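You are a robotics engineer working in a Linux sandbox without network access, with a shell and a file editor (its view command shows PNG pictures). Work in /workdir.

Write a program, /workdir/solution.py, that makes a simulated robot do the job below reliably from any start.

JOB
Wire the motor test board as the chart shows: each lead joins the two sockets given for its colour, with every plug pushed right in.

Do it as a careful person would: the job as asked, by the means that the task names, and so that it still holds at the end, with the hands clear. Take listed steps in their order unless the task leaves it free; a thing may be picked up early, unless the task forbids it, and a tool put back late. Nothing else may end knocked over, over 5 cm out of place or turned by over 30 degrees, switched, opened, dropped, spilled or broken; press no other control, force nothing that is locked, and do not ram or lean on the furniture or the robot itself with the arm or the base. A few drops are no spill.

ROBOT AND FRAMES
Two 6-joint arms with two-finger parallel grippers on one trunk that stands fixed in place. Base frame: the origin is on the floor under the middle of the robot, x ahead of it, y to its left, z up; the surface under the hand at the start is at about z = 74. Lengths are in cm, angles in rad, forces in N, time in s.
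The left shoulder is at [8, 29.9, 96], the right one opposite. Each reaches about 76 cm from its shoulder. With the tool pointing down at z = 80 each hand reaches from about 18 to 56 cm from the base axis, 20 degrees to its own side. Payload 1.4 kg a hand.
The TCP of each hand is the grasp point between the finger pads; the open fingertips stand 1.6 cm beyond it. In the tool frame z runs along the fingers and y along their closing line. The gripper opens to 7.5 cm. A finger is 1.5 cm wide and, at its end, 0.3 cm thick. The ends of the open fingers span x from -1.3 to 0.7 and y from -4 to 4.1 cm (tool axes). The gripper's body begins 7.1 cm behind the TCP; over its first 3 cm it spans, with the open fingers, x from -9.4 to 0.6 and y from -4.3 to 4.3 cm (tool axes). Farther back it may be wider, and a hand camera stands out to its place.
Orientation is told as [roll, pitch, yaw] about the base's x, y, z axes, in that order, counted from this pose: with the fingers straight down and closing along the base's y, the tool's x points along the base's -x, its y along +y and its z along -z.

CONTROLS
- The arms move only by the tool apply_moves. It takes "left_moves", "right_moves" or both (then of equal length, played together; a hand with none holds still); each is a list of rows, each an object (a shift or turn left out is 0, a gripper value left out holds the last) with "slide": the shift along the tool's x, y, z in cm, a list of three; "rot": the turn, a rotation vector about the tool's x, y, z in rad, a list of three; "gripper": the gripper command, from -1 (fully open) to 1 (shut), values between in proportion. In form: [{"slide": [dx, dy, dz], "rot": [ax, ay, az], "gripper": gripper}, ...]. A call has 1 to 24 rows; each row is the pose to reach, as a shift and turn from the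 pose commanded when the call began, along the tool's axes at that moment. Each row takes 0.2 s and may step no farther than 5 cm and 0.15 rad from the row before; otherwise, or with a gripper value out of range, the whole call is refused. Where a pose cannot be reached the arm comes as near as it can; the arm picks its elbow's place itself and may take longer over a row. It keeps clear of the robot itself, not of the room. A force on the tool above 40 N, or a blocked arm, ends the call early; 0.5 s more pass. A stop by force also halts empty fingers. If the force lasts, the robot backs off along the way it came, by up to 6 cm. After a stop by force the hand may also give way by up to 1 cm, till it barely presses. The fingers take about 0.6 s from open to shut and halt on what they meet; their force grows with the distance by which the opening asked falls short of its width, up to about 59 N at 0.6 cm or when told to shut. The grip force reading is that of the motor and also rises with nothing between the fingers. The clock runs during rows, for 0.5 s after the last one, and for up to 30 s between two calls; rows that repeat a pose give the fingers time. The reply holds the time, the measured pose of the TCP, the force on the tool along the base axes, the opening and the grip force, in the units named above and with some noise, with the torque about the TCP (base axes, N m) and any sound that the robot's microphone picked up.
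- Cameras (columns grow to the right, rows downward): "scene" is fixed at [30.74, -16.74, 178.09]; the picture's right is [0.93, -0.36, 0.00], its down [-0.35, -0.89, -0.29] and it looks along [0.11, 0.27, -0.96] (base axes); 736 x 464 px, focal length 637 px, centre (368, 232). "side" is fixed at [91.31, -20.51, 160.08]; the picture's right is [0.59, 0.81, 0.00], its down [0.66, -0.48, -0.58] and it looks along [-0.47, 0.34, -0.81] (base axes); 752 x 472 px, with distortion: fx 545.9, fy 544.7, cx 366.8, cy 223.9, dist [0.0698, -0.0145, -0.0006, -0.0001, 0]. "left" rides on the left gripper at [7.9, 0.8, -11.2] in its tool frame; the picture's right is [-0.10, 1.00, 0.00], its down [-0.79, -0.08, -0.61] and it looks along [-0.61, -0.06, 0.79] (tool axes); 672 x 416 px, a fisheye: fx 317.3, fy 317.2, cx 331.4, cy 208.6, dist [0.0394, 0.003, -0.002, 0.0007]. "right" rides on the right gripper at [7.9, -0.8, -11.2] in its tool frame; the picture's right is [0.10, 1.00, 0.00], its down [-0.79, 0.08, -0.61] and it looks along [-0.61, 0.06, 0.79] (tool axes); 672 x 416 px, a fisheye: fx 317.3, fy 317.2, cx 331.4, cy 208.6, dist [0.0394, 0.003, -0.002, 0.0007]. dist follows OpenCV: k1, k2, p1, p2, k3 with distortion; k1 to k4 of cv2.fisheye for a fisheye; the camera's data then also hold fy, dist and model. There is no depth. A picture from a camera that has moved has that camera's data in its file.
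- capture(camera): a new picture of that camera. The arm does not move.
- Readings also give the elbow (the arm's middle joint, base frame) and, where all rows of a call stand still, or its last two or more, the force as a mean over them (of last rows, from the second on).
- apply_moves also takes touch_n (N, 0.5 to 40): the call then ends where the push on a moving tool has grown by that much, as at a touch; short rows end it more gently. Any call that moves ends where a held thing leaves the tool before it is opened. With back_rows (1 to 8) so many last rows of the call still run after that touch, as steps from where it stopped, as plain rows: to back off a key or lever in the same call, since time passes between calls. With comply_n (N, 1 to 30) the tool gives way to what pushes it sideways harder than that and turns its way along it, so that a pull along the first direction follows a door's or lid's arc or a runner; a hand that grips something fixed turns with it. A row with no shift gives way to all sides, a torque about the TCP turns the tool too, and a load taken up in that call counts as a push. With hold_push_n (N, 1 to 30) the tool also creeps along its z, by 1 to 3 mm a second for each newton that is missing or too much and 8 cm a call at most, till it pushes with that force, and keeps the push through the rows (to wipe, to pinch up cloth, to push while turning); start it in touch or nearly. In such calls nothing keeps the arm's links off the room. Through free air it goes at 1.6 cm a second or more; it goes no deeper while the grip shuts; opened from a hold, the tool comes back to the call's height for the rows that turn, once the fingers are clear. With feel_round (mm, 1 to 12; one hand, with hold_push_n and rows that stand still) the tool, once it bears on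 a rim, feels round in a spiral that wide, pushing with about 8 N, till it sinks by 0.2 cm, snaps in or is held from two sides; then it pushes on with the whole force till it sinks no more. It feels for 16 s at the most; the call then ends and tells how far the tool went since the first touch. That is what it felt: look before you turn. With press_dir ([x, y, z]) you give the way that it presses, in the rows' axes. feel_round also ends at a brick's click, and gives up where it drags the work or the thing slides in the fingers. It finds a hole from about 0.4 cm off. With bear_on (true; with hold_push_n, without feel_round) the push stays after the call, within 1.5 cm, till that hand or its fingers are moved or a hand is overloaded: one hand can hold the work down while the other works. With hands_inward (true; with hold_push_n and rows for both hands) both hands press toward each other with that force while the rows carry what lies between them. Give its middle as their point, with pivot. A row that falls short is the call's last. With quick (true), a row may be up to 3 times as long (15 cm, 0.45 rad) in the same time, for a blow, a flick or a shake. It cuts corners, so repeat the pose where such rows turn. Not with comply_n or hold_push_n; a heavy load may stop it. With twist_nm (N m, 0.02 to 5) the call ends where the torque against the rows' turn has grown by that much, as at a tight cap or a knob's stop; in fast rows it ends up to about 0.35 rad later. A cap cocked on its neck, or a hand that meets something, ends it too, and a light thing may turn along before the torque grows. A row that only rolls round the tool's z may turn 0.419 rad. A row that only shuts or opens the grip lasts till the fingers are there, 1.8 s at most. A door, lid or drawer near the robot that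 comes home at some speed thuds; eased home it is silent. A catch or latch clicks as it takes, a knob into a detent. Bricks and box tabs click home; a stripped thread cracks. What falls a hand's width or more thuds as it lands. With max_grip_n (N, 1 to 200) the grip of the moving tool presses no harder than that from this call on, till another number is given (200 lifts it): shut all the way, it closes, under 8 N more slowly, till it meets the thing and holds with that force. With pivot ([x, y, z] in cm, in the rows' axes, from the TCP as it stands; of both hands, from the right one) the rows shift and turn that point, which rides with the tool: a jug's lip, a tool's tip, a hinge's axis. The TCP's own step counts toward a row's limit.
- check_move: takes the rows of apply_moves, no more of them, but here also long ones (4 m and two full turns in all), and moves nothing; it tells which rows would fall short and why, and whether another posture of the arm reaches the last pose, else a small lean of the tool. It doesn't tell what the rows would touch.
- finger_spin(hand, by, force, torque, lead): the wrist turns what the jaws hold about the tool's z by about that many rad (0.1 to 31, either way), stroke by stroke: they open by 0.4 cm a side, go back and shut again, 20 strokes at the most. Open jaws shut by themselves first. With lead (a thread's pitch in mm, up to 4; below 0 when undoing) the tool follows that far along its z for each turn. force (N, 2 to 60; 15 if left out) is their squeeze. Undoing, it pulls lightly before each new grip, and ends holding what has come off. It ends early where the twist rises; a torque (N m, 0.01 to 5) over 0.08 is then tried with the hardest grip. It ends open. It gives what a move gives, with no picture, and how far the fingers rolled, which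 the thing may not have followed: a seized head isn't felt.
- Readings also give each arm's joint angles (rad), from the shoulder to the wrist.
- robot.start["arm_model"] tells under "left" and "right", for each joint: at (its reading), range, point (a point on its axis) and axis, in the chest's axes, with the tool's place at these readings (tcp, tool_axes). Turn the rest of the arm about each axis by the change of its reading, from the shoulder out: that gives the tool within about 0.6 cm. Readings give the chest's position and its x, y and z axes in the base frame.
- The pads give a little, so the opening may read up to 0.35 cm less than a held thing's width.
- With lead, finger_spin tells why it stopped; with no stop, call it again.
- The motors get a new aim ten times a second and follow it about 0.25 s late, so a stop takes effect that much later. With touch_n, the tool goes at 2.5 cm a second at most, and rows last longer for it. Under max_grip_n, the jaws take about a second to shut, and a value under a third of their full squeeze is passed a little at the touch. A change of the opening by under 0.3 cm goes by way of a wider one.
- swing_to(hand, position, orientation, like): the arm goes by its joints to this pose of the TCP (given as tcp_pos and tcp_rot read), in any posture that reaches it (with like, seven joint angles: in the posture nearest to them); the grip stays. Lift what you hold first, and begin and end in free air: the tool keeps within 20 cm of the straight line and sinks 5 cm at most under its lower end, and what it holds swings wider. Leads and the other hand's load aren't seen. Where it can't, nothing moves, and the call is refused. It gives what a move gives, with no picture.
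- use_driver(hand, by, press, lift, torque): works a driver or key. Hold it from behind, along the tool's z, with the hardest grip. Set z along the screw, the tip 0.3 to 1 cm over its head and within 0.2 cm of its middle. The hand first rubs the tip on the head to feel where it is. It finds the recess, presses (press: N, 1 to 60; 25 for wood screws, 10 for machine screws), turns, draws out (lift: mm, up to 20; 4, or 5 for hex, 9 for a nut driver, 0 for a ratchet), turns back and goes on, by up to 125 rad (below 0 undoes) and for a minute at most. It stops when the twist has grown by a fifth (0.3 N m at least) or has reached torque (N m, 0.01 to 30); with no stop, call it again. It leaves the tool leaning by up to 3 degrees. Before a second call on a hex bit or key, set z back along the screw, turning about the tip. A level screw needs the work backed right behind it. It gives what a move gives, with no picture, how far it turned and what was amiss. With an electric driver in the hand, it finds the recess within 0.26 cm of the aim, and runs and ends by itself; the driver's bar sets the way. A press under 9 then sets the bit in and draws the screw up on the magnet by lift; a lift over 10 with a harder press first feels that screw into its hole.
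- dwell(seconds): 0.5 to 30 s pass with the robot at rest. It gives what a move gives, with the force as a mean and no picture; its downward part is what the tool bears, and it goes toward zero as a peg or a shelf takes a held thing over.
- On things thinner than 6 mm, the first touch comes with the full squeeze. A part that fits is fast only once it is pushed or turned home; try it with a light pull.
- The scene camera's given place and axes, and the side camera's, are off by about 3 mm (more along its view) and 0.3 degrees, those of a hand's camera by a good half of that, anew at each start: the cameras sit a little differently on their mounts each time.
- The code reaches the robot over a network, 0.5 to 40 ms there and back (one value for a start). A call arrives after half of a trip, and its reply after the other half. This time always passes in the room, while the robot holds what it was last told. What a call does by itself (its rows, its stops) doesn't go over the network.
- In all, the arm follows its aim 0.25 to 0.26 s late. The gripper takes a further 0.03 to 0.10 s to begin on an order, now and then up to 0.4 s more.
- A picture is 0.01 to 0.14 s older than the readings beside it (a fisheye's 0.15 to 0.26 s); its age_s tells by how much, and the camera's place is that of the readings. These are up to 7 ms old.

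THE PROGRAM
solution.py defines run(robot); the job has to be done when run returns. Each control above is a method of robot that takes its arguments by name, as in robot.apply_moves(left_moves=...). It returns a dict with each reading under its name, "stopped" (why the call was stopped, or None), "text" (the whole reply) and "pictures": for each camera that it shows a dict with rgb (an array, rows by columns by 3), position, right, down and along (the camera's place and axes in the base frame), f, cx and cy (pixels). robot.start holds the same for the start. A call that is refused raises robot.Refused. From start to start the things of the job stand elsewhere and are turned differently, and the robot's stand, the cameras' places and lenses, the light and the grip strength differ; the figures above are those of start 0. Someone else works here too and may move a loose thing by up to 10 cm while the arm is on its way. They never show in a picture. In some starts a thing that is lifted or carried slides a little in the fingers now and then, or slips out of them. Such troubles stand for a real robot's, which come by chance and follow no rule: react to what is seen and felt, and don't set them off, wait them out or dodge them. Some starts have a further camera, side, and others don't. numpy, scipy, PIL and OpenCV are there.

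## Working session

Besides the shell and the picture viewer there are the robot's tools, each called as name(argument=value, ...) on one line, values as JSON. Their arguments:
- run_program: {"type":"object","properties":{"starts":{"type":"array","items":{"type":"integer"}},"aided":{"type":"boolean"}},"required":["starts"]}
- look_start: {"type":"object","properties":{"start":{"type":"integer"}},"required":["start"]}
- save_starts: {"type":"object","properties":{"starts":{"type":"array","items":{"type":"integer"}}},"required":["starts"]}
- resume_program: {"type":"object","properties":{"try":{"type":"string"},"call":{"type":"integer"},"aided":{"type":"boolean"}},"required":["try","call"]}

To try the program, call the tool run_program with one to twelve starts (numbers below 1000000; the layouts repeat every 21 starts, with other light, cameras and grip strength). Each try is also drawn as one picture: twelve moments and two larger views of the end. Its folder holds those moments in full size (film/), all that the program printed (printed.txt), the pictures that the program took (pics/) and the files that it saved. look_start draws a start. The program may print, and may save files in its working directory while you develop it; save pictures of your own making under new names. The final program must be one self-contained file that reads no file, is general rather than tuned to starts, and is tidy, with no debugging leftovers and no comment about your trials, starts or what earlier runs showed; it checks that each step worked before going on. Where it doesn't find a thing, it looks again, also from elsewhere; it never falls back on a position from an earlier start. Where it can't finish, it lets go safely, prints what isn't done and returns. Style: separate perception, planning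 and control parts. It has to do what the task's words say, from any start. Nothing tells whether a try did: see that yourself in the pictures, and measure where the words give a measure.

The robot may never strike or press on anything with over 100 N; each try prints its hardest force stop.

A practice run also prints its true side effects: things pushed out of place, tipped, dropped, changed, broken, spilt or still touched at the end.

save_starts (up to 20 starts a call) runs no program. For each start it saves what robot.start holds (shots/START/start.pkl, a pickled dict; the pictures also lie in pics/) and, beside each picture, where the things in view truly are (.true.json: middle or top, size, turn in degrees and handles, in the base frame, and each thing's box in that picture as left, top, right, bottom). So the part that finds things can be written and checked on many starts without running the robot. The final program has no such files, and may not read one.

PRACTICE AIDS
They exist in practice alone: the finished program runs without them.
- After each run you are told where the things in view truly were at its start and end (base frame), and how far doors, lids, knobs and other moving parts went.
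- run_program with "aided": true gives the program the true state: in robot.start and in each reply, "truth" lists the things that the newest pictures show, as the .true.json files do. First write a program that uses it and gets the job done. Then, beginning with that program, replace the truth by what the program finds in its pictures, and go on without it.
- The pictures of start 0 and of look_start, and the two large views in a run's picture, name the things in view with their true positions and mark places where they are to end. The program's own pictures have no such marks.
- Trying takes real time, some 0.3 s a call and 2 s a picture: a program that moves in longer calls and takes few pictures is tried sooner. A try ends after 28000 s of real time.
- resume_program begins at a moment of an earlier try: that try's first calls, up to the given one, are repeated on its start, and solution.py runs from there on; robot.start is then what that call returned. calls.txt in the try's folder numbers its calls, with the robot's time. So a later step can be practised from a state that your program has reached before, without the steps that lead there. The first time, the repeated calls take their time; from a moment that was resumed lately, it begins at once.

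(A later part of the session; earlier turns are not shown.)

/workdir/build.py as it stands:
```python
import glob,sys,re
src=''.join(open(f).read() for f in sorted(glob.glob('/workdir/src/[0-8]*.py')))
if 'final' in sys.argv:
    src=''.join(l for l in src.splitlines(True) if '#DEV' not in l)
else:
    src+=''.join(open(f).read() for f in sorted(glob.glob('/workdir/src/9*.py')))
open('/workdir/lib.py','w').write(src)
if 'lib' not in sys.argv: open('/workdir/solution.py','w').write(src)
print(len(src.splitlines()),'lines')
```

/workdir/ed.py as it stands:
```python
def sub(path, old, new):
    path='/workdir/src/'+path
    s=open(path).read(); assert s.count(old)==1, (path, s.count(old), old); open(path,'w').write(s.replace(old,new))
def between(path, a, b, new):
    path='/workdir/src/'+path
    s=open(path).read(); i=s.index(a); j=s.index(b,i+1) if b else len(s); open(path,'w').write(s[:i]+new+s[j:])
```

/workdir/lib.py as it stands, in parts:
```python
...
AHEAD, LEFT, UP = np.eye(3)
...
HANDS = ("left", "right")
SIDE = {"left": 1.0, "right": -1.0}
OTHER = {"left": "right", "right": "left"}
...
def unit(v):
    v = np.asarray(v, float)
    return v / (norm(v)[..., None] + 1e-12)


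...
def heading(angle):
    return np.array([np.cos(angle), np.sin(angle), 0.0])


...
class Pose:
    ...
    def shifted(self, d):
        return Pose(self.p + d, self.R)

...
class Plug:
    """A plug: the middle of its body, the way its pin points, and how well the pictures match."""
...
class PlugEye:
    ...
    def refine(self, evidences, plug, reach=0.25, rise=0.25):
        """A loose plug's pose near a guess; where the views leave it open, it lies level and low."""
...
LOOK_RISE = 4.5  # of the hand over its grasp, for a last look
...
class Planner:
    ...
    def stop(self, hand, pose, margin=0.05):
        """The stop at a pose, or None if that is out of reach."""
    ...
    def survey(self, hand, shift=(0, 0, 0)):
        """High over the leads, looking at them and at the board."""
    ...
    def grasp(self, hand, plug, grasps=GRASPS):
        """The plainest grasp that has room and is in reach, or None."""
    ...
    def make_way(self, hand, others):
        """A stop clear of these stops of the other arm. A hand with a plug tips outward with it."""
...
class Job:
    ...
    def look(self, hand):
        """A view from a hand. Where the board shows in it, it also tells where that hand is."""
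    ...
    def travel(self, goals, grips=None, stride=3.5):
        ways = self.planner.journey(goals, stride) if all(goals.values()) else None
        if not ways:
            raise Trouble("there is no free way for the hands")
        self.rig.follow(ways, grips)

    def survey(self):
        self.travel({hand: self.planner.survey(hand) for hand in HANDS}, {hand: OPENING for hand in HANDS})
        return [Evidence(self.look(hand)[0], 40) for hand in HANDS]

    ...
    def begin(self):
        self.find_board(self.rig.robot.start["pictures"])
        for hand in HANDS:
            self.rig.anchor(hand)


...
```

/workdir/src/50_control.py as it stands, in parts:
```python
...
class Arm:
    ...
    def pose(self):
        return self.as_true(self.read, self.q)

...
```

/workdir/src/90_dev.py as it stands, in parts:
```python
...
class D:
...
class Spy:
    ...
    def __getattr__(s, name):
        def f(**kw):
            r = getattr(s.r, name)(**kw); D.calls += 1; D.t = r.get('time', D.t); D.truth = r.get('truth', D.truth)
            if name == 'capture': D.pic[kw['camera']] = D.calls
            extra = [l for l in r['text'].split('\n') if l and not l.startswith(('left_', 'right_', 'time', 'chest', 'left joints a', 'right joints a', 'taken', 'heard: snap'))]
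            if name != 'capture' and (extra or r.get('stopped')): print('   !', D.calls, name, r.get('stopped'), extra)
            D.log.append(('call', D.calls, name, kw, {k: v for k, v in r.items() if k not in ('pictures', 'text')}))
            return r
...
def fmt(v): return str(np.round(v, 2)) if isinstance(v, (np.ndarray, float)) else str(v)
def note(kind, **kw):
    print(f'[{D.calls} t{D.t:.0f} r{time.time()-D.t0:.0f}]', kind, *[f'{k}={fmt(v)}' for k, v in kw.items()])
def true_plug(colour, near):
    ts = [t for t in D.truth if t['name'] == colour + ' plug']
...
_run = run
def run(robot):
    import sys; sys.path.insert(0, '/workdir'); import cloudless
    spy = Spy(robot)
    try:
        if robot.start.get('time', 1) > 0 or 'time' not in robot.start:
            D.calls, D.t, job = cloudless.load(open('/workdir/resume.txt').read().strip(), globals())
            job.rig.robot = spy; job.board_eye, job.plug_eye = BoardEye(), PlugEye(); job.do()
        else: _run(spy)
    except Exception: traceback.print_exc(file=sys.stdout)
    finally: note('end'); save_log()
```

View /workdir/v/a.png

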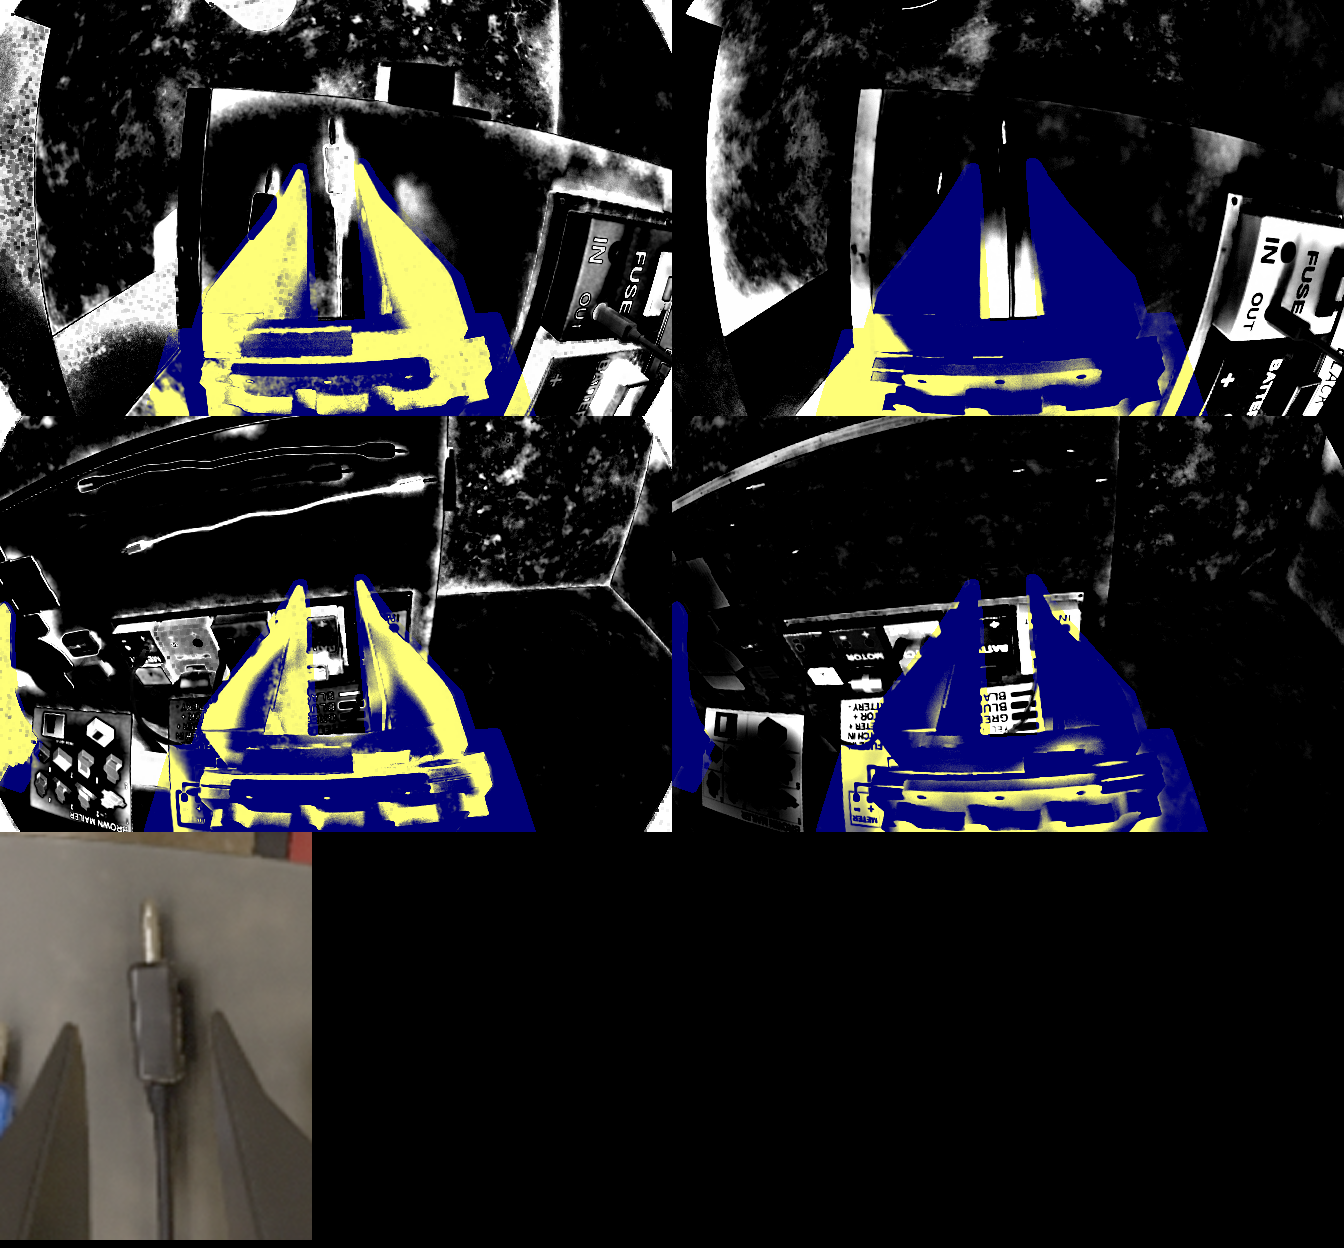

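```bash
cd /workdir; cat > /tmp/e2.py <<'E'
import sys; sys.path.insert(0,'/workdir')
from ed import *
sub('90_dev.py','''        else: _run(spy)
''','''        elif os.path.exists('/workdir/mode.txt'): exec(open('/workdir/mode.txt').read(), globals(), dict(spy=spy))
        else: _run(spy)
''')
sub('90_dev.py',"def note(kind, **kw):\n","LOGF = open('notes.txt', 'a', buffering=1) if os.path.basename(os.getcwd())[:3].isdigit() else None\ndef note(kind, **kw):\n")
sub('90_dev.py',"for k, v in kw.items()])\ndef true_plug","for k, v in kw.items()], file=LOGF)\ndef true_plug")
sub('90_dev.py',"r.get('stopped'), extra)","r.get('stopped'), extra, file=LOGF)")
E
python3 /tmp/e2.py; cat > mode.txt <<'E'
job = Job(spy); job.begin(); ev = job.survey(); P = job.planner
L = [t for t in D.truth if t['name'] == 'black plug']
L = sorted(L, key=lambda t: -t['centre'][1])
for hand, t in zip(HANDS, L):
    c = np.array(t['centre']); plug = max((job.plug_eye.refine(ev, Plug('black', c + [.2,0,0], heading(SIDE[hand] * a)), 0.4) for a in (1.3, 1.57, 1.85)), key=lambda p: p.score)
    plug.centre[2] = 74.7; plug.axis = unit(plug.axis * (1, 1, 0))
    g = P.grasp(hand, plug)
    stops = [P.stop(hand, g.pose(plug).shifted(rise * UP)) for rise in (LOOK_RISE, 0)]
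    job.travel({hand: stops[0], OTHER[hand]: P.make_way(OTHER[hand], stops)}, {hand: g.opening})
    job.look(hand)
E
python3 build.py
```

```text
1482 lines
```

run_program(starts=[22,24,30,31,32,34,36,40], aided=true)

```text
start 22: the program ran to its end; ended at 5 s after 5 calls; force stops 0; side effects: none; picture: runs/017_start22/film.png
truly, at the start (base frame, cm): blue test lead middle [38.8, -6.4, 74.3]; blue plug middle [39.5, 12.6, 74.6], turned -90.0 degrees; blue plug middle [38.0, -25.4, 74.6], turned -150.0 degrees; red test lead middle [27.6, -3.4, 74.3]; red plug middle [27.6, 15.6, 74.6], turned -2.0 degrees; red plug middle [27.3, -22.4, 74.6], turned -163.0 degrees; black test lead middle [32.1, 1.1, 74.3]; black plug middle [32.7, 20.1, 74.6], turned -64.0 degrees; black plug middle [31.2, -17.9, 74.6], turned -94.0 degrees; yellow test lead middle [36.9, 3.1, 74.3]; yellow plug middle [37.5, 22.1, 74.6], turned 14.0 degrees; yellow plug middle [36.1, -15.9, 74.6], turned 169.0 degrees; green test lead middle [40.6, 2.1, 74.3]; green plug middle [41.4, 21.1, 74.6], turned -65.0 degrees; green plug middle [39.5, -16.9, 74.6], turned -95.0 degrees; toggle switch middle [55.5, 1.5, 79.3], turned to -18.0 degrees (shut -18.0, open 18.0)
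truly, at the end (base frame, cm): blue test lead middle [38.8, -6.4, 74.3]; blue plug middle [39.5, 12.6, 74.6], turned -90.0 degrees; blue plug middle [38.0, -25.4, 74.6], turned -150.0 degrees; red test lead middle [27.6, -3.4, 74.3]; red plug middle [27.6, 15.6, 74.6], turned -2.0 degrees; red plug middle [27.3, -22.4, 74.6], turned -163.0 degrees; black test lead middle [32.1, 1.1, 74.3]; black plug middle [32.7, 20.1, 74.6], turned -64.0 degrees; black plug middle [31.2, -17.9, 74.6], turned -94.0 degrees; yellow test lead middle [36.9, 3.1, 74.3]; yellow plug middle [37.5, 22.1, 74.6], turned 14.0 degrees; yellow plug middle [36.1, -15.9, 74.6], turned 169.0 degrees; green test lead middle [40.6, 2.1, 74.3]; green plug middle [41.4, 21.1, 74.6], turned -65.0 degrees; green plug middle [39.5, -16.9, 74.6], turned -95.0 degrees; brown mailer left inner wall middle [36.3, -38.1, 74.1], turned to 0.0 degrees (shut 90.0, open 0.0)
truly, parts that move: toggle switch turns from -18 (shut) to 18 (open) degrees: -18 at the start, -18 to -18 on the way, -18 at the end; brown mailer left inner wall turns from 90 (shut) to 0 (open) degrees: 0 at the start, 0 to 0 on the way, 0 at the end
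Traceback (most recent call last):
  File "solution.py", line 1479, in run
    elif os.path.exists('/workdir/mode.txt'): exec(open('/workdir/mode.txt').read(), globals(), dict(spy=spy))
                                              ~~~~^^^^^^^^^^^^^^^^^^^^^^^^^^^^^^^^^^^^^^^^^^^^^^^^^^^^^^^^^^^^
  File "<string>", line 5, in <module>
  File "<string>", line 5, in <genexpr>
NameError: name 'job' is not defined. Did you mean: 'Job'?

start 24: the program ran to its end; ended at 6 s after 5 calls; force stops 0; side effects: none; picture: runs/017_start24/film.png
truly, at the start (base frame, cm): blue test lead middle [35.4, -13.1, 74.3]; blue plug middle [30.8, 5.3, 74.6], turned 119.0 degrees; blue plug middle [42.3, -30.6, 74.6], turned -42.0 degrees; red test lead middle [45.7, -15.8, 74.3]; red plug middle [45.0, 3.2, 74.6], turned 49.0 degrees; red plug middle [47.6, -34.6, 74.6], turned 65.0 degrees; black test lead middle [36.2, -14.4, 74.4]; black plug middle [37.4, 4.3, 74.6], turned -133.0 degrees; black plug middle [38.5, -33.2, 74.6], turned -169.0 degrees; yellow test lead middle [41.6, -4.1, 74.3]; yellow plug middle [42.2, 14.9, 74.6], turned -72.0 degrees; yellow plug middle [40.5, -23.1, 74.6], turned -115.0 degrees; green test lead middle [47.5, -5.7, 74.3]; green plug middle [47.2, 13.3, 74.6], turned -80.0 degrees; green plug middle [48.5, -24.7, 74.6], turned -76.0 degrees; brown mailer left front ear middle [32.4, -50.9, 74.1], turned to -0.0 degrees (shut 90.0, open 0.0)
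truly, at the end (base frame, cm): blue test lead middle [35.4, -13.1, 74.3]; blue plug middle [30.8, 5.3, 74.6], turned 119.0 degrees; blue plug middle [42.3, -30.6, 74.6], turned -42.0 degrees; red test lead middle [45.7, -15.8, 74.3]; red plug middle [45.0, 3.2, 74.6], turned 49.0 degrees; red plug middle [47.6, -34.6, 74.6], turned 65.0 degrees; black test lead middle [36.2, -14.4, 74.4]; black plug middle [37.4, 4.3, 74.6], turned -133.0 degrees; black plug middle [38.5, -33.2, 74.6], turned -169.0 degrees; yellow test lead middle [41.6, -4.1, 74.3]; yellow plug middle [42.2, 14.9, 74.6], turned -72.0 degrees; yellow plug middle [40.5, -23.1, 74.6], turned -115.0 degrees; green test lead middle [47.5, -5.7, 74.3]; green plug middle [47.2, 13.3, 74.6], turned -80.0 degrees; green plug middle [48.5, -24.7, 74.6], turned -76.0 degrees; brown mailer left inner wall middle [41.3, -43.1, 74.1], turned to 0.0 degrees (shut 90.0, open 0.0)
truly, parts that move: brown mailer left front ear turns from 90 (shut) to 0 (open) degrees: -0 at the start, -0 to -0 on the way, -0 at the end; brown mailer left inner wall turns from 90 (shut) to 0 (open) degrees: 0 at the start, 0 to 0 on the way, 0 at the end
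Traceback (most recent call last):
  File "solution.py", line 1479, in run
    elif os.path.exists('/workdir/mode.txt'): exec(open('/workdir/mode.txt').read(), globals(), dict(spy=spy))
                                              ~~~~^^^^^^^^^^^^^^^^^^^^^^^^^^^^^^^^^^^^^^^^^^^^^^^^^^^^^^^^^^^^
  File "<string>", line 5, in <module>
  File "<string>", line 5, in <genexpr>
NameError: name 'job' is not defined. Did you mean: 'Job'?

start 30: the program ran to its end; ended at 5 s after 5 calls; force stops 0; side effects: none; picture: runs/017_start30/film.png
truly, at the start (base frame, cm): blue test lead middle [31.0, -11.0, 74.3]; blue plug middle [31.7, 8.0, 74.6], turned -160.0 degrees; blue plug middle [29.9, -30.0, 74.6], turned -173.0 degrees; red test lead middle [26.3, -0.9, 74.3]; red plug middle [22.9, 17.8, 74.6], turned -47.0 degrees; red plug middle [28.3, -19.8, 74.6], turned -139.0 degrees; black test lead middle [37.1, -9.0, 74.3]; black plug middle [33.0, 9.5, 74.6], turned -72.0 degrees; black plug middle [39.2, -27.9, 74.6], turned -94.0 degrees; yellow test lead middle [35.7, 6.6, 74.4]; yellow plug middle [34.1, 25.5, 74.6], turned -64.0 degrees; yellow plug middle [35.8, -12.4, 74.6], turned 80.0 degrees; green test lead middle [43.2, 0.2, 74.3]; green plug middle [43.1, 19.2, 74.6], turned -62.0 degrees; green plug middle [43.1, -18.8, 74.6], turned -92.0 degrees; toggle switch middle [55.5, 1.5, 79.3], turned to -18.0 degrees (shut -18.0, open 18.0)
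truly, at the end (base frame, cm): blue test lead middle [31.0, -11.0, 74.3]; blue plug middle [31.7, 8.0, 74.6], turned -160.0 degrees; blue plug middle [29.9, -30.0, 74.6], turned -173.0 degrees; red test lead middle [26.3, -0.9, 74.3]; red plug middle [22.9, 17.8, 74.6], turned -47.0 degrees; red plug middle [28.3, -19.8, 74.6], turned -139.0 degrees; black test lead middle [37.1, -9.0, 74.3]; black plug middle [33.0, 9.5, 74.6], turned -72.0 degrees; black plug middle [39.2, -27.9, 74.6], turned -94.0 degrees; yellow test lead middle [35.7, 6.6, 74.4]; yellow plug middle [34.1, 25.5, 74.6], turned -64.0 degrees; yellow plug middle [35.8, -12.4, 74.6], turned 80.0 degrees; green test lead middle [43.2, 0.2, 74.3]; green plug middle [43.1, 19.2, 74.6], turned -62.0 degrees; green plug middle [43.1, -18.8, 74.6], turned -92.0 degrees; brown mailer left inner wall middle [36.3, -38.1, 74.1], turned to 0.0 degrees (shut 90.0, open 0.0)
truly, parts that move: toggle switch turns from -18 (shut) to 18 (open) degrees: -18 at the start, -18 to -18 on the way, -18 at the end; brown mailer left inner wall turns from 90 (shut) to 0 (open) degrees: 0 at the start, 0 to 0 on the way, 0 at the end
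Traceback (most recent call last):
  File "solution.py", line 1479, in run
    elif os.path.exists('/workdir/mode.txt'): exec(open('/workdir/mode.txt').read(), globals(), dict(spy=spy))
                                              ~~~~^^^^^^^^^^^^^^^^^^^^^^^^^^^^^^^^^^^^^^^^^^^^^^^^^^^^^^^^^^^^
  File "<string>", line 5, in <module>
  File "<string>", line 5, in <genexpr>
NameError: name 'job' is not defined. Did you mean: 'Job'?

start 31: the program ran to its end; ended at 5 s after 5 calls; force stops 0; side effects: none; picture: runs/017_start31/film.png
truly, at the start (base frame, cm): blue test lead middle [29.1, 12.4, 74.3]; blue plug middle [30.3, 31.4, 74.6], turned -92.0 degrees; blue plug middle [27.8, -6.5, 74.6], turned -152.0 degrees; red test lead middle [36.3, 1.6, 74.3]; red plug middle [35.9, 20.6, 74.6], turned -1.0 degrees; red plug middle [36.4, -17.4, 74.6], turned -161.0 degrees; black test lead middle [45.7, 0.3, 74.3]; black plug middle [45.3, 19.3, 74.6], turned -61.0 degrees; black plug middle [45.8, -18.7, 74.6], turned -91.0 degrees; yellow test lead middle [43.3, 9.0, 74.3]; yellow plug middle [42.7, 28.0, 74.6], turned 17.0 degrees; yellow plug middle [43.5, -10.0, 74.6], turned 172.0 degrees; green test lead middle [47.9, 11.0, 74.3]; green plug middle [47.4, 29.9, 74.6], turned -61.0 degrees; green plug middle [48.1, -8.0, 74.6], turned -91.0 degrees; brown mailer left inner wall middle [41.3, -28.1, 74.1], turned to 0.0 degrees (shut 90.0, open 0.0)
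truly, at the end (base frame, cm): blue test lead middle [29.1, 12.4, 74.3]; blue plug middle [30.3, 31.4, 74.6], turned -92.0 degrees; blue plug middle [27.8, -6.5, 74.6], turned -152.0 degrees; red test lead middle [36.3, 1.6, 74.3]; red plug middle [35.9, 20.6, 74.6], turned -1.0 degrees; red plug middle [36.4, -17.4, 74.6], turned -161.0 degrees; black test lead middle [45.7, 0.3, 74.3]; black plug middle [45.3, 19.3, 74.6], turned -61.0 degrees; black plug middle [45.8, -18.7, 74.6], turned -91.0 degrees; yellow test lead middle [43.3, 9.0, 74.3]; yellow plug middle [42.7, 28.0, 74.6], turned 17.0 degrees; yellow plug middle [43.5, -10.0, 74.6], turned 172.0 degrees; green test lead middle [47.9, 11.0, 74.3]; green plug middle [47.4, 29.9, 74.6], turned -61.0 degrees; green plug middle [48.1, -8.0, 74.6], turned -91.0 degrees; brown mailer left inner wall middle [41.3, -28.1, 74.1], turned to 0.0 degrees (shut 90.0, open 0.0)
truly, parts that move: brown mailer left inner wall turns from 90 (shut) to 0 (open) degrees: 0 at the start, 0 to 0 on the way, 0 at the end
Traceback (most recent call last):
  File "solution.py", line 1479, in run
    elif os.path.exists('/workdir/mode.txt'): exec(open('/workdir/mode.txt').read(), globals(), dict(spy=spy))
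                                              ~~~~^^^^^^^^^^^^^^^^^^^^^^^^^^^^^^^^^^^^^^^^^^^^^^^^^^^^^^^^^^^^
  File "<string>", line 5, in <module>
  File "<string>", line 5, in <genexpr>
NameError: name 'job' is not defined. Did you mean: 'Job'?

start 32: the program ran to its end; ended at 5 s after 5 calls; force stops 0; side effects: none; picture: runs/017_start32/film.png
truly, at the start (base frame, cm): blue test lead middle [19.5, 3.6, 74.3]; blue plug middle [19.3, 22.6, 74.6], turned -161.0 degrees; blue plug middle [19.5, -15.4, 74.6], turned -117.0 degrees; red test lead middle [29.8, 2.7, 74.4]; red plug middle [21.4, 19.5, 74.6], turned 123.0 degrees; red plug middle [34.6, -15.6, 74.6], turned 13.0 degrees; black test lead middle [26.8, 14.4, 74.3]; black plug middle [24.7, 33.3, 74.6], turned 76.0 degrees; black plug middle [28.5, -4.5, 74.6], turned 95.0 degrees; yellow test lead middle [31.1, 4.8, 74.4]; yellow plug middle [30.7, 23.7, 74.6], turned 24.0 degrees; yellow plug middle [30.6, -14.1, 74.6], turned -176.0 degrees; green test lead middle [37.8, 14.0, 74.3]; green plug middle [38.0, 33.0, 74.6], turned -63.0 degrees; green plug middle [37.3, -5.0, 74.6], turned -93.0 degrees; toggle switch middle [50.5, 11.5, 79.3], turned to -18.0 degrees (shut -18.0, open 18.0)
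truly, at the end (base frame, cm): blue test lead middle [19.5, 3.6, 74.3]; blue plug middle [19.3, 22.6, 74.6], turned -161.0 degrees; blue plug middle [19.5, -15.4, 74.6], turned -117.0 degrees; red test lead middle [29.8, 2.7, 74.4]; red plug middle [21.4, 19.5, 74.6], turned 123.0 degrees; red plug middle [34.6, -15.6, 74.6], turned 13.0 degrees; black test lead middle [26.8, 14.4, 74.3]; black plug middle [24.7, 33.3, 74.6], turned 76.0 degrees; black plug middle [28.5, -4.5, 74.6], turned 95.0 degrees; yellow test lead middle [31.1, 4.8, 74.4]; yellow plug middle [30.7, 23.7, 74.6], turned 24.0 degrees; yellow plug middle [30.6, -14.1, 74.6], turned -176.0 degrees; green test lead middle [37.8, 14.0, 74.3]; green plug middle [38.0, 33.0, 74.6], turned -63.0 degrees; green plug middle [37.3, -5.0, 74.6], turned -93.0 degrees; toggle switch middle [50.5, 11.5, 79.3], turned to -18.0 degrees (shut -18.0, open 18.0)
truly, parts that move: toggle switch turns from -18 (shut) to 18 (open) degrees: -18 at the start, -18 to -18 on the way, -18 at the end
Traceback (most recent call last):
  File "solution.py", line 1479, in run
    elif os.path.exists('/workdir/mode.txt'): exec(open('/workdir/mode.txt').read(), globals(), dict(spy=spy))
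                                              ~~~~^^^^^^^^^^^^^^^^^^^^^^^^^^^^^^^^^^^^^^^^^^^^^^^^^^^^^^^^^^^^
  File "<string>", line 5, in <module>
  File "<string>", line 5, in <genexpr>
NameError: name 'job' is not defined. Did you mean: 'Job'?

start 34: the program ran to its end; ended at 6 s after 5 calls; force stops 0; side effects: none; picture: runs/017_start34/film.png
truly, at the start (base frame, cm): blue test lead middle [27.4, -12.1, 74.4]; blue plug middle [31.4, 6.5, 74.6], turned -56.0 degrees; blue plug middle [22.7, -30.4, 74.6], turned 164.0 degrees; red test lead middle [27.4, -15.3, 74.4]; red plug middle [22.9, 3.1, 74.6], turned 9.0 degrees; red plug middle [31.7, -33.8, 74.6], turned -166.0 degrees; black test lead middle [27.9, -3.5, 74.4]; black plug middle [27.5, 15.4, 74.6], turned -29.0 degrees; black plug middle [27.6, -22.3, 74.7], turned 83.0 degrees; yellow test lead middle [33.4, 0.9, 74.3]; yellow plug middle [33.6, 19.9, 74.6], turned 22.0 degrees; yellow plug middle [32.9, -18.1, 74.6], turned 165.0 degrees; green test lead middle [37.6, -3.7, 74.3]; green plug middle [37.1, 15.3, 74.6], turned -61.0 degrees; green plug middle [37.9, -22.7, 74.6], turned -91.0 degrees; toggle switch middle [50.5, -3.5, 79.3], turned to -18.0 degrees (shut -18.0, open 18.0)
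truly, at the end (base frame, cm): blue test lead middle [27.4, -12.1, 74.4]; blue plug middle [31.4, 6.5, 74.6], turned -56.0 degrees; blue plug middle [22.7, -30.4, 74.6], turned 164.0 degrees; red test lead middle [27.4, -15.3, 74.4]; red plug middle [22.9, 3.1, 74.6], turned 9.0 degrees; red plug middle [31.7, -33.8, 74.6], turned -166.0 degrees; black test lead middle [27.9, -3.5, 74.4]; black plug middle [27.5, 15.4, 74.6], turned -29.0 degrees; black plug middle [27.6, -22.3, 74.7], turned 83.0 degrees; yellow test lead middle [33.4, 0.9, 74.3]; yellow plug middle [33.6, 19.9, 74.6], turned 22.0 degrees; yellow plug middle [32.9, -18.1, 74.6], turned 165.0 degrees; green test lead middle [37.6, -3.7, 74.3]; green plug middle [37.1, 15.3, 74.6], turned -61.0 degrees; green plug middle [37.9, -22.7, 74.6], turned -91.0 degrees; brown mailer left inner wall middle [31.3, -43.1, 74.1], turned to 0.0 degrees (shut 90.0, open 0.0)
truly, parts that move: toggle switch turns from -18 (shut) to 18 (open) degrees: -18 at the start, -18 to -18 on the way, -18 at the end; brown mailer left inner wall turns from 90 (shut) to 0 (open) degrees: 0 at the start, 0 to 0 on the way, 0 at the end
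Traceback (most recent call last):
  File "solution.py", line 1479, in run
    elif os.path.exists('/workdir/mode.txt'): exec(open('/workdir/mode.txt').read(), globals(), dict(spy=spy))
                                              ~~~~^^^^^^^^^^^^^^^^^^^^^^^^^^^^^^^^^^^^^^^^^^^^^^^^^^^^^^^^^^^^
  File "<string>", line 5, in <module>
  File "<string>", line 5, in <genexpr>
NameError: name 'job' is not defined. Did you mean: 'Job'?

start 36: the program ran to its end; ended at 5 s after 5 calls; force stops 0; side effects: none; picture: runs/017_start36/film.png
truly, at the start (base frame, cm): blue test lead middle [30.7, -13.8, 74.3]; blue plug middle [30.2, 5.1, 74.6], turned -87.0 degrees; blue plug middle [30.9, -32.8, 74.6], turned -147.0 degrees; red test lead middle [34.7, -3.3, 74.3]; red plug middle [35.6, 15.7, 74.6], turned -5.0 degrees; red plug middle [33.5, -22.3, 74.6], turned -165.0 degrees; black test lead middle [38.5, -17.8, 74.3]; black plug middle [38.0, 1.2, 74.6], turned -61.0 degrees; black plug middle [38.7, -36.8, 74.6], turned -91.0 degrees; yellow test lead middle [45.2, -16.1, 74.3]; yellow plug middle [43.6, 2.7, 74.6], turned 152.0 degrees; yellow plug middle [48.7, -34.7, 74.6], turned 141.0 degrees; green test lead middle [47.1, -6.4, 74.3]; green plug middle [47.8, 12.6, 74.6], turned -176.0 degrees; green plug middle [46.1, -25.3, 74.6], turned 88.0 degrees; toggle switch middle [60.5, -8.5, 79.3], turned to -18.0 degrees (shut -18.0, open 18.0)
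truly, at the end (base frame, cm): blue test lead middle [30.7, -13.8, 74.3]; blue plug middle [30.2, 5.1, 74.6], turned -87.0 degrees; blue plug middle [30.9, -32.8, 74.6], turned -147.0 degrees; red test lead middle [34.7, -3.3, 74.3]; red plug middle [35.6, 15.7, 74.6], turned -5.0 degrees; red plug middle [33.5, -22.3, 74.6], turned -165.0 degrees; black test lead middle [38.5, -17.8, 74.3]; black plug middle [38.0, 1.2, 74.6], turned -61.0 degrees; black plug middle [38.7, -36.8, 74.6], turned -91.0 degrees; yellow test lead middle [45.2, -16.1, 74.3]; yellow plug middle [43.6, 2.7, 74.6], turned 152.0 degrees; yellow plug middle [48.7, -34.7, 74.6], turned 141.0 degrees; green test lead middle [47.1, -6.4, 74.3]; green plug middle [47.8, 12.6, 74.6], turned -176.0 degrees; green plug middle [46.1, -25.3, 74.6], turned 88.0 degrees; brown mailer left inner wall middle [41.3, -48.1, 74.1], turned to 0.0 degrees (shut 90.0, open 0.0)
truly, parts that move: toggle switch turns from -18 (shut) to 18 (open) degrees: -18 at the start, -18 to -18 on the way, -18 at the end; brown mailer left inner wall turns from 90 (shut) to 0 (open) degrees: 0 at the start, 0 to 0 on the way, 0 at the end
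Traceback (most recent call last):
  File "solution.py", line 1479, in run
    elif os.path.exists('/workdir/mode.txt'): exec(open('/workdir/mode.txt').read(), globals(), dict(spy=spy))
                                              ~~~~^^^^^^^^^^^^^^^^^^^^^^^^^^^^^^^^^^^^^^^^^^^^^^^^^^^^^^^^^^^^
  File "<string>", line 5, in <module>
  File "<string>", line 5, in <genexpr>
NameError: name 'job' is not defined. Did you mean: 'Job'?

start 40: the program ran to its end; ended at 5 s after 5 calls; force stops 0; side effects: none; picture: runs/017_start40/film.png
truly, at the start (base frame, cm): blue test lead middle [24.4, 5.0, 74.3]; blue plug middle [24.0, 24.0, 74.6], turned -87.0 degrees; blue plug middle [24.6, -14.0, 74.6], turned -147.0 degrees; red test lead middle [28.1, 5.3, 74.3]; red plug middle [27.2, 24.3, 74.6], turned 1.0 degrees; red plug middle [28.8, -13.6, 74.6], turned -160.0 degrees; black test lead middle [31.6, 6.1, 74.3]; black plug middle [31.0, 25.1, 74.6], turned -60.0 degrees; black plug middle [32.0, -12.9, 74.6], turned -90.0 degrees; yellow test lead middle [35.2, 6.4, 74.3]; yellow plug middle [34.4, 25.4, 74.6], turned 22.0 degrees; yellow plug middle [35.8, -12.6, 74.6], turned 171.0 degrees; green test lead middle [41.7, -2.0, 74.3]; green plug middle [40.8, 17.0, 74.6], turned -59.0 degrees; green plug middle [42.5, -21.0, 74.6], turned -89.0 degrees; toggle switch middle [55.5, 1.5, 79.3], turned to -18.0 degrees (shut -18.0, open 18.0)
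truly, at the end (base frame, cm): blue test lead middle [24.4, 5.0, 74.3]; blue plug middle [24.0, 24.0, 74.6], turned -87.0 degrees; blue plug middle [24.6, -14.0, 74.6], turned -147.0 degrees; red test lead middle [28.1, 5.3, 74.3]; red plug middle [27.2, 24.3, 74.6], turned 1.0 degrees; red plug middle [28.8, -13.6, 74.6], turned -160.0 degrees; black test lead middle [31.6, 6.1, 74.3]; black plug middle [31.0, 25.1, 74.6], turned -60.0 degrees; black plug middle [32.0, -12.9, 74.6], turned -90.0 degrees; yellow test lead middle [35.2, 6.4, 74.3]; yellow plug middle [34.4, 25.4, 74.6], turned 22.0 degrees; yellow plug middle [35.8, -12.6, 74.6], turned 171.0 degrees; green test lead middle [41.7, -2.0, 74.3]; green plug middle [40.8, 17.0, 74.6], turned -59.0 degrees; green plug middle [42.5, -21.0, 74.6], turned -89.0 degrees; toggle switch middle [55.5, 1.5, 79.3], turned to -18.0 degrees (shut -18.0, open 18.0)
truly, parts that move: toggle switch turns from -18 (shut) to 18 (open) degrees: -18 at the start, -18 to -18 on the way, -18 at the end
Traceback (most recent call last):
  File "solution.py", line 1479, in run
    elif os.path.exists('/workdir/mode.txt'): exec(open('/workdir/mode.txt').read(), globals(), dict(spy=spy))
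                                              ~~~~^^^^^^^^^^^^^^^^^^^^^^^^^^^^^^^^^^^^^^^^^^^^^^^^^^^^^^^^^^^^
  File "<string>", line 5, in <module>
  File "<string>", line 5, in <genexpr>
NameError: name 'job' is not defined. Did you mean: 'Job'?
```

```bash
cd /workdir; sed -i "s/exec(open('\/workdir\/mode.txt').read(), globals(), dict(spy=spy))/exec(open('\/workdir\/mode.txt').read(), dict(globals(), spy=spy))/" src/90_dev.py; python3 build.py; cat runs/017_start36/notes.txt runs/017_start40/notes.txt
```

```text
1482 lines
[0 t0 r3] board board=[54.28 -8.12 78.  ] support=[12, 32]
[4 t5 r9] look left n=21 d=[ 0.02  0.59 -0.2 ] a=[ 2.79 -0.46 -4.15]
[5 t5 r11] look right n=25 d=[-0.21  0.59 -0.42] a=[-0.52  0.37 -1.63]
[5 t5 r11] end
[0 t0 r3] board board=[49.39  2.21 78.  ] support=[33, 35]
[4 t5 r8] look left n=23 d=[-0.64  0.7   0.54] a=[-0.82  2.52  0.96]
[5 t5 r10] look right n=26 d=[-0.36  1.48 -0.02] a=[ 1.37 -3.14 -1.66]
[5 t5 r10] end
```

run_program(starts=[3,9,10,13,19,37], aided=true)

```text
start 3: the program ran to its end; ended at 14 s after 9 calls; force stops 0; side effects: none; picture: runs/018_start3/film.png
truly, at the start (base frame, cm): blue test lead middle [35.4, -13.1, 74.3]; blue plug middle [30.8, 5.3, 74.6], turned 119.0 degrees; blue plug middle [42.3, -30.6, 74.6], turned -42.0 degrees; red test lead middle [45.7, -15.8, 74.3]; red plug middle [45.0, 3.2, 74.6], turned 49.0 degrees; red plug middle [47.6, -34.6, 74.6], turned 65.0 degrees; black test lead middle [36.1, -14.5, 74.4]; black plug middle [37.4, 4.3, 74.6], turned -133.0 degrees; black plug middle [38.5, -33.2, 74.6], turned -169.0 degrees; yellow test lead middle [41.6, -4.1, 74.3]; yellow plug middle [42.2, 14.9, 74.6], turned -72.0 degrees; yellow plug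 middle [40.5, -23.1, 74.6], turned -115.0 degrees; green test lead middle [47.5, -5.7, 74.3]; green plug middle [47.2, 13.3, 74.6], turned -80.0 degrees; green plug middle [48.5, -24.7, 74.6], turned -76.0 degrees; brown mailer left inner wall middle [41.3, -43.1, 74.1], turned to 0.0 degrees (shut 90.0, open 0.0)
truly, at the end (base frame, cm): blue test lead middle [35.4, -13.1, 74.3]; blue plug middle [30.8, 5.3, 74.6], turned 119.0 degrees; blue plug middle [42.3, -30.6, 74.6], turned -42.0 degrees; red test lead middle [45.7, -15.8, 74.3]; red plug middle [45.0, 3.2, 74.6], turned 49.0 degrees; red plug middle [47.6, -34.6, 74.6], turned 65.0 degrees; black test lead middle [36.1, -14.5, 74.4]; black plug middle [37.4, 4.3, 74.6], turned -133.0 degrees; black plug middle [38.5, -33.2, 74.6], turned -169.0 degrees; yellow test lead middle [41.6, -4.1, 74.3]; yellow plug middle [42.2, 14.9, 74.6], turned -72.0 degrees; yellow plug middle [40.5, -23.1, 74.6], turned -115.0 degrees; green test lead middle [47.5, -5.7, 74.3]; green plug middle [47.2, 13.3, 74.6], turned -80.0 degrees; green plug middle [48.5, -24.7, 74.6], turned -76.0 degrees; brown mailer left inner wall middle [41.3, -43.1, 74.1], turned to 0.0 degrees (shut 90.0, open 0.0)
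truly, parts that move: brown mailer left inner wall turns from 90 (shut) to 0 (open) degrees: 0 at the start, 0 to 0 on the way, 0 at the end; toggle switch turns from -18 (shut) to 18 (open) degrees: -18 at the start, -18 to -18 on the way, -18 at the end

start 9: the program ran to its end; ended at 14 s after 9 calls; force stops 0; side effects: none; picture: runs/018_start9/film.png
truly, at the start (base frame, cm): blue test lead middle [31.1, -11.0, 74.3]; blue plug middle [31.7, 8.0, 74.6], turned -160.0 degrees; blue plug middle [29.9, -30.0, 74.6], turned -173.0 degrees; red test lead middle [26.3, -0.9, 74.3]; red plug middle [22.9, 17.8, 74.6], turned -47.0 degrees; red plug middle [28.3, -19.8, 74.6], turned -139.0 degrees; black test lead middle [37.1, -9.0, 74.3]; black plug middle [33.0, 9.5, 74.6], turned -72.0 degrees; black plug middle [39.2, -27.9, 74.6], turned -94.0 degrees; yellow test lead middle [35.7, 6.6, 74.4]; yellow plug middle [34.1, 25.6, 74.6], turned -64.0 degrees; yellow plug middle [35.9, -12.3, 74.6], turned 80.0 degrees; green test lead middle [43.2, 0.2, 74.3]; green plug middle [43.0, 19.2, 74.6], turned -62.0 degrees; green plug middle [43.1, -18.8, 74.6], turned -92.0 degrees; toggle switch middle [55.5, 1.5, 79.3], turned to -18.0 degrees (shut -18.0, open 18.0)
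truly, at the end (base frame, cm): blue test lead middle [31.1, -11.0, 74.3]; blue plug middle [31.7, 8.0, 74.6], turned -160.0 degrees; blue plug middle [29.9, -30.0, 74.6], turned -173.0 degrees; red test lead middle [26.3, -0.9, 74.3]; red plug middle [22.9, 17.8, 74.6], turned -47.0 degrees; red plug middle [28.3, -19.8, 74.6], turned -139.0 degrees; black test lead middle [37.1, -9.0, 74.3]; black plug middle [33.0, 9.5, 74.6], turned -72.0 degrees; black plug middle [39.2, -27.9, 74.6], turned -94.0 degrees; yellow test lead middle [35.7, 6.6, 74.4]; yellow plug middle [34.1, 25.6, 74.6], turned -64.0 degrees; yellow plug middle [35.9, -12.3, 74.6], turned 80.0 degrees; green test lead middle [43.2, 0.2, 74.3]; green plug middle [43.0, 19.2, 74.6], turned -62.0 degrees; green plug middle [43.1, -18.8, 74.6], turned -92.0 degrees; brown mailer left inner wall middle [36.3, -38.1, 74.1], turned to 0.0 degrees (shut 90.0, open 0.0)
truly, parts that move: toggle switch turns from -18 (shut) to 18 (open) degrees: -18 at the start, -18 to -18 on the way, -18 at the end; brown mailer left inner wall turns from 90 (shut) to 0 (open) degrees: 0 at the start, 0 to 0 on the way, 0 at the end

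start 10: the program ran to its end; ended at 16 s after 9 calls; force stops 0; side effects: none; picture: runs/018_start10/film.png
truly, at the start (base frame, cm): blue test lead middle [29.1, 12.4, 74.3]; blue plug middle [30.3, 31.4, 74.6], turned -92.0 degrees; blue plug middle [27.8, -6.5, 74.6], turned -152.0 degrees; red test lead middle [36.3, 1.6, 74.3]; red plug middle [35.9, 20.6, 74.6], turned -1.0 degrees; red plug middle [36.4, -17.4, 74.6], turned -161.0 degrees; black test lead middle [45.7, 0.3, 74.3]; black plug middle [45.3, 19.3, 74.6], turned -61.0 degrees; black plug middle [45.8, -18.7, 74.6], turned -91.0 degrees; yellow test lead middle [43.3, 9.0, 74.3]; yellow plug middle [42.7, 28.0, 74.6], turned 17.0 degrees; yellow plug middle [43.5, -10.0, 74.6], turned 172.0 degrees; green test lead middle [47.9, 11.0, 74.3]; green plug middle [47.4, 30.0, 74.6], turned -61.0 degrees; green plug middle [48.1, -8.0, 74.6], turned -91.0 degrees; brown mailer left front ear middle [32.3, -35.9, 74.1], turned to -0.0 degrees (shut 90.0, open 0.0)
truly, at the end (base frame, cm): blue test lead middle [29.1, 12.4, 74.3]; blue plug middle [30.3, 31.4, 74.6], turned -92.0 degrees; blue plug middle [27.8, -6.5, 74.6], turned -152.0 degrees; red test lead middle [36.3, 1.6, 74.3]; red plug middle [35.9, 20.6, 74.6], turned -1.0 degrees; red plug middle [36.4, -17.4, 74.6], turned -161.0 degrees; black test lead middle [45.7, 0.3, 74.3]; black plug middle [45.3, 19.3, 74.6], turned -61.0 degrees; black plug middle [45.8, -18.7, 74.6], turned -91.0 degrees; yellow test lead middle [43.3, 9.0, 74.3]; yellow plug middle [42.7, 28.0, 74.6], turned 17.0 degrees; yellow plug middle [43.5, -10.0, 74.6], turned 172.0 degrees; green test lead middle [47.9, 11.0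, 74.3]; green plug middle [47.4, 30.0, 74.6], turned -61.0 degrees; green plug middle [48.1, -8.0, 74.6], turned -91.0 degrees; brown mailer left inner wall middle [41.3, -28.1, 74.1], turned to 0.0 degrees (shut 90.0, open 0.0)
truly, parts that move: brown mailer left front ear turns from 90 (shut) to 0 (open) degrees: -0 at the start, -0 to -0 on the way, -0 at the end; brown mailer left inner wall turns from 90 (shut) to 0 (open) degrees: 0 at the start, 0 to 0 on the way, 0 at the end; toggle switch turns from -18 (shut) to 18 (open) degrees: -18 at the start, -18 to -18 on the way, -18 at the end

start 13: the program ran to its end; ended at 14 s after 9 calls; force stops 0; side effects: none; picture: runs/018_start13/film.png
truly, at the start (base frame, cm): blue test lead middle [27.4, -12.1, 74.4]; blue plug middle [31.4, 6.5, 74.6], turned -56.0 degrees; blue plug middle [22.7, -30.4, 74.6], turned 164.0 degrees; red test lead middle [27.4, -15.3, 74.4]; red plug middle [22.9, 3.1, 74.6], turned 9.0 degrees; red plug middle [31.7, -33.8, 74.6], turned -166.0 degrees; black test lead middle [27.9, -3.5, 74.4]; black plug middle [27.5, 15.4, 74.6], turned -29.0 degrees; black plug middle [27.6, -22.3, 74.7], turned 83.0 degrees; yellow test lead middle [33.4, 0.9, 74.3]; yellow plug middle [33.6, 19.9, 74.6], turned 22.0 degrees; yellow plug middle [32.9, -18.1, 74.6], turned 165.0 degrees; green test lead middle [37.6, -3.7, 74.3]; green plug middle [37.1, 15.3, 74.6], turned -61.0 degrees; green plug middle [37.9, -22.7, 74.6], turned -91.0 degrees; toggle switch middle [50.5, -3.5, 79.3], turned to -18.0 degrees (shut -18.0, open 18.0)
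truly, at the end (base frame, cm): blue test lead middle [27.4, -12.1, 74.4]; blue plug middle [31.4, 6.5, 74.6], turned -56.0 degrees; blue plug middle [22.7, -30.4, 74.6], turned 164.0 degrees; red test lead middle [27.4, -15.3, 74.4]; red plug middle [22.9, 3.1, 74.6], turned 9.0 degrees; red plug middle [31.7, -33.8, 74.6], turned -166.0 degrees; black test lead middle [27.9, -3.5, 74.4]; black plug middle [27.5, 15.4, 74.6], turned -29.0 degrees; black plug middle [27.6, -22.3, 74.7], turned 83.0 degrees; yellow test lead middle [33.4, 0.9, 74.3]; yellow plug middle [33.6, 19.9, 74.6], turned 22.0 degrees; yellow plug middle [32.9, -18.1, 74.6], turned 165.0 degrees; green test lead middle [37.6, -3.7, 74.3]; green plug middle [37.1, 15.3, 74.6], turned -61.0 degrees; green plug middle [37.9, -22.7, 74.6], turned -91.0 degrees; brown mailer left inner wall middle [31.3, -43.1, 74.1], turned to 0.0 degrees (shut 90.0, open 0.0)
truly, parts that move: toggle switch turns from -18 (shut) to 18 (open) degrees: -18 at the start, -18 to -18 on the way, -18 at the end; brown mailer left inner wall turns from 90 (shut) to 0 (open) degrees: 0 at the start, 0 to 0 on the way, 0 at the end

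start 19: the program ran to its end; ended at 14 s after 9 calls; force stops 0; side effects: none; picture: runs/018_start19/film.png
truly, at the start (base frame, cm): blue test lead middle [24.4, 5.0, 74.3]; blue plug middle [24.0, 24.0, 74.6], turned -87.0 degrees; blue plug middle [24.6, -14.0, 74.6], turned -147.0 degrees; red test lead middle [28.1, 5.3, 74.3]; red plug middle [27.2, 24.3, 74.6], turned 1.0 degrees; red plug middle [28.8, -13.7, 74.6], turned -160.0 degrees; black test lead middle [31.6, 6.1, 74.3]; black plug middle [31.0, 25.1, 74.6], turned -60.0 degrees; black plug middle [32.0, -12.9, 74.6], turned -90.0 degrees; yellow test lead middle [35.2, 6.4, 74.3]; yellow plug middle [34.4, 25.3, 74.6], turned 22.0 degrees; yellow plug middle [35.8, -12.6, 74.6], turned 171.0 degrees; green test lead middle [41.7, -2.0, 74.3]; green plug middle [40.8, 16.9, 74.6], turned -59.0 degrees; green plug middle [42.4, -21.0, 74.6], turned -90.0 degrees; toggle switch middle [55.5, 1.5, 79.3], turned to -18.0 degrees (shut -18.0, open 18.0)
truly, at the end (base frame, cm): blue test lead middle [24.4, 5.0, 74.3]; blue plug middle [24.0, 24.0, 74.6], turned -87.0 degrees; blue plug middle [24.6, -14.0, 74.6], turned -147.0 degrees; red test lead middle [28.1, 5.3, 74.3]; red plug middle [27.2, 24.3, 74.6], turned 1.0 degrees; red plug middle [28.8, -13.7, 74.6], turned -160.0 degrees; black test lead middle [31.6, 6.1, 74.3]; black plug middle [31.0, 25.1, 74.6], turned -60.0 degrees; black plug middle [32.0, -12.9, 74.6], turned -90.0 degrees; yellow test lead middle [35.2, 6.4, 74.3]; yellow plug middle [34.4, 25.3, 74.6], turned 22.0 degrees; yellow plug middle [35.8, -12.6, 74.6], turned 171.0 degrees; green test lead middle [41.7, -2.0, 74.3]; green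 plug middle [40.8, 16.9, 74.6], turned -59.0 degrees; green plug middle [42.4, -21.0, 74.6], turned -90.0 degrees; brown mailer left inner wall middle [36.3, -38.1, 74.1], turned to 0.0 degrees (shut 90.0, open 0.0)
truly, parts that move: toggle switch turns from -18 (shut) to 18 (open) degrees: -18 at the start, -18 to -18 on the way, -18 at the end; brown mailer left inner wall turns from 90 (shut) to 0 (open) degrees: 0 at the start, 0 to 0 on the way, 0 at the end

start 37: the program ran to its end; ended at 15 s after 9 calls; force stops 0; side effects: none; picture: runs/018_start37/film.png
truly, at the start (base frame, cm): blue test lead middle [30.2, 0.6, 74.3]; blue plug middle [26.1, 19.1, 74.6], turned -167.0 degrees; blue plug middle [34.1, -18.0, 74.6], turned 128.0 degrees; red test lead middle [32.0, 12.9, 74.3]; red plug middle [30.9, 31.8, 74.6], turned -4.0 degrees; red plug middle [29.7, -5.6, 74.6], turned 72.0 degrees; black test lead middle [34.0, 11.5, 74.3]; black plug middle [34.0, 30.5, 74.6], turned -43.0 degrees; black plug middle [33.7, -7.5, 74.6], turned -85.0 degrees; yellow test lead middle [38.3, 11.2, 74.3]; yellow plug middle [38.2, 30.2, 74.6], turned 19.0 degrees; yellow plug middle [38.2, -7.8, 74.6], turned 168.0 degrees; green test lead middle [42.6, 14.4, 74.3]; green plug middle [42.2, 33.4, 74.6], turned -61.0 degrees; green plug middle [42.8, -4.6, 74.6], turned -91.0 degrees; brown mailer left front ear middle [27.3, -35.9, 74.1], turned to -0.0 degrees (shut 90.0, open 0.0)
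truly, at the end (base frame, cm): blue test lead middle [30.2, 0.6, 74.3]; blue plug middle [26.1, 19.1, 74.6], turned -167.0 degrees; blue plug middle [34.1, -18.0, 74.6], turned 128.0 degrees; red test lead middle [32.0, 12.9, 74.3]; red plug middle [30.9, 31.8, 74.6], turned -4.0 degrees; red plug middle [29.7, -5.6, 74.6], turned 72.0 degrees; black test lead middle [34.0, 11.5, 74.3]; black plug middle [34.0, 30.5, 74.6], turned -43.0 degrees; black plug middle [33.7, -7.5, 74.6], turned -85.0 degrees; yellow test lead middle [38.3, 11.2, 74.3]; yellow plug middle [38.2, 30.2, 74.6], turned 19.0 degrees; yellow plug middle [38.2, -7.8, 74.6], turned 168.0 degrees; green test lead middle [42.6, 14.4, 74.3]; green plug middle [42.2, 33.4, 74.6], turned -61.0 degrees; green plug middle [42.8, -4.6, 74.6], turned -91.0 degrees; brown mailer left inner wall middle [36.3, -28.1, 74.1], turned to 0.0 degrees (shut 90.0, open 0.0)
truly, parts that move: brown mailer left front ear turns from 90 (shut) to 0 (open) degrees: -0 at the start, -0 to -0 on the way, -0 at the end; brown mailer left inner wall turns from 90 (shut) to 0 (open) degrees: 0 at the start, 0 to 0 on the way, 0 at the end; toggle switch turns from -18 (shut) to 18 (open) degrees: -18 at the start, -18 to -18 on the way, -18 at the end
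```

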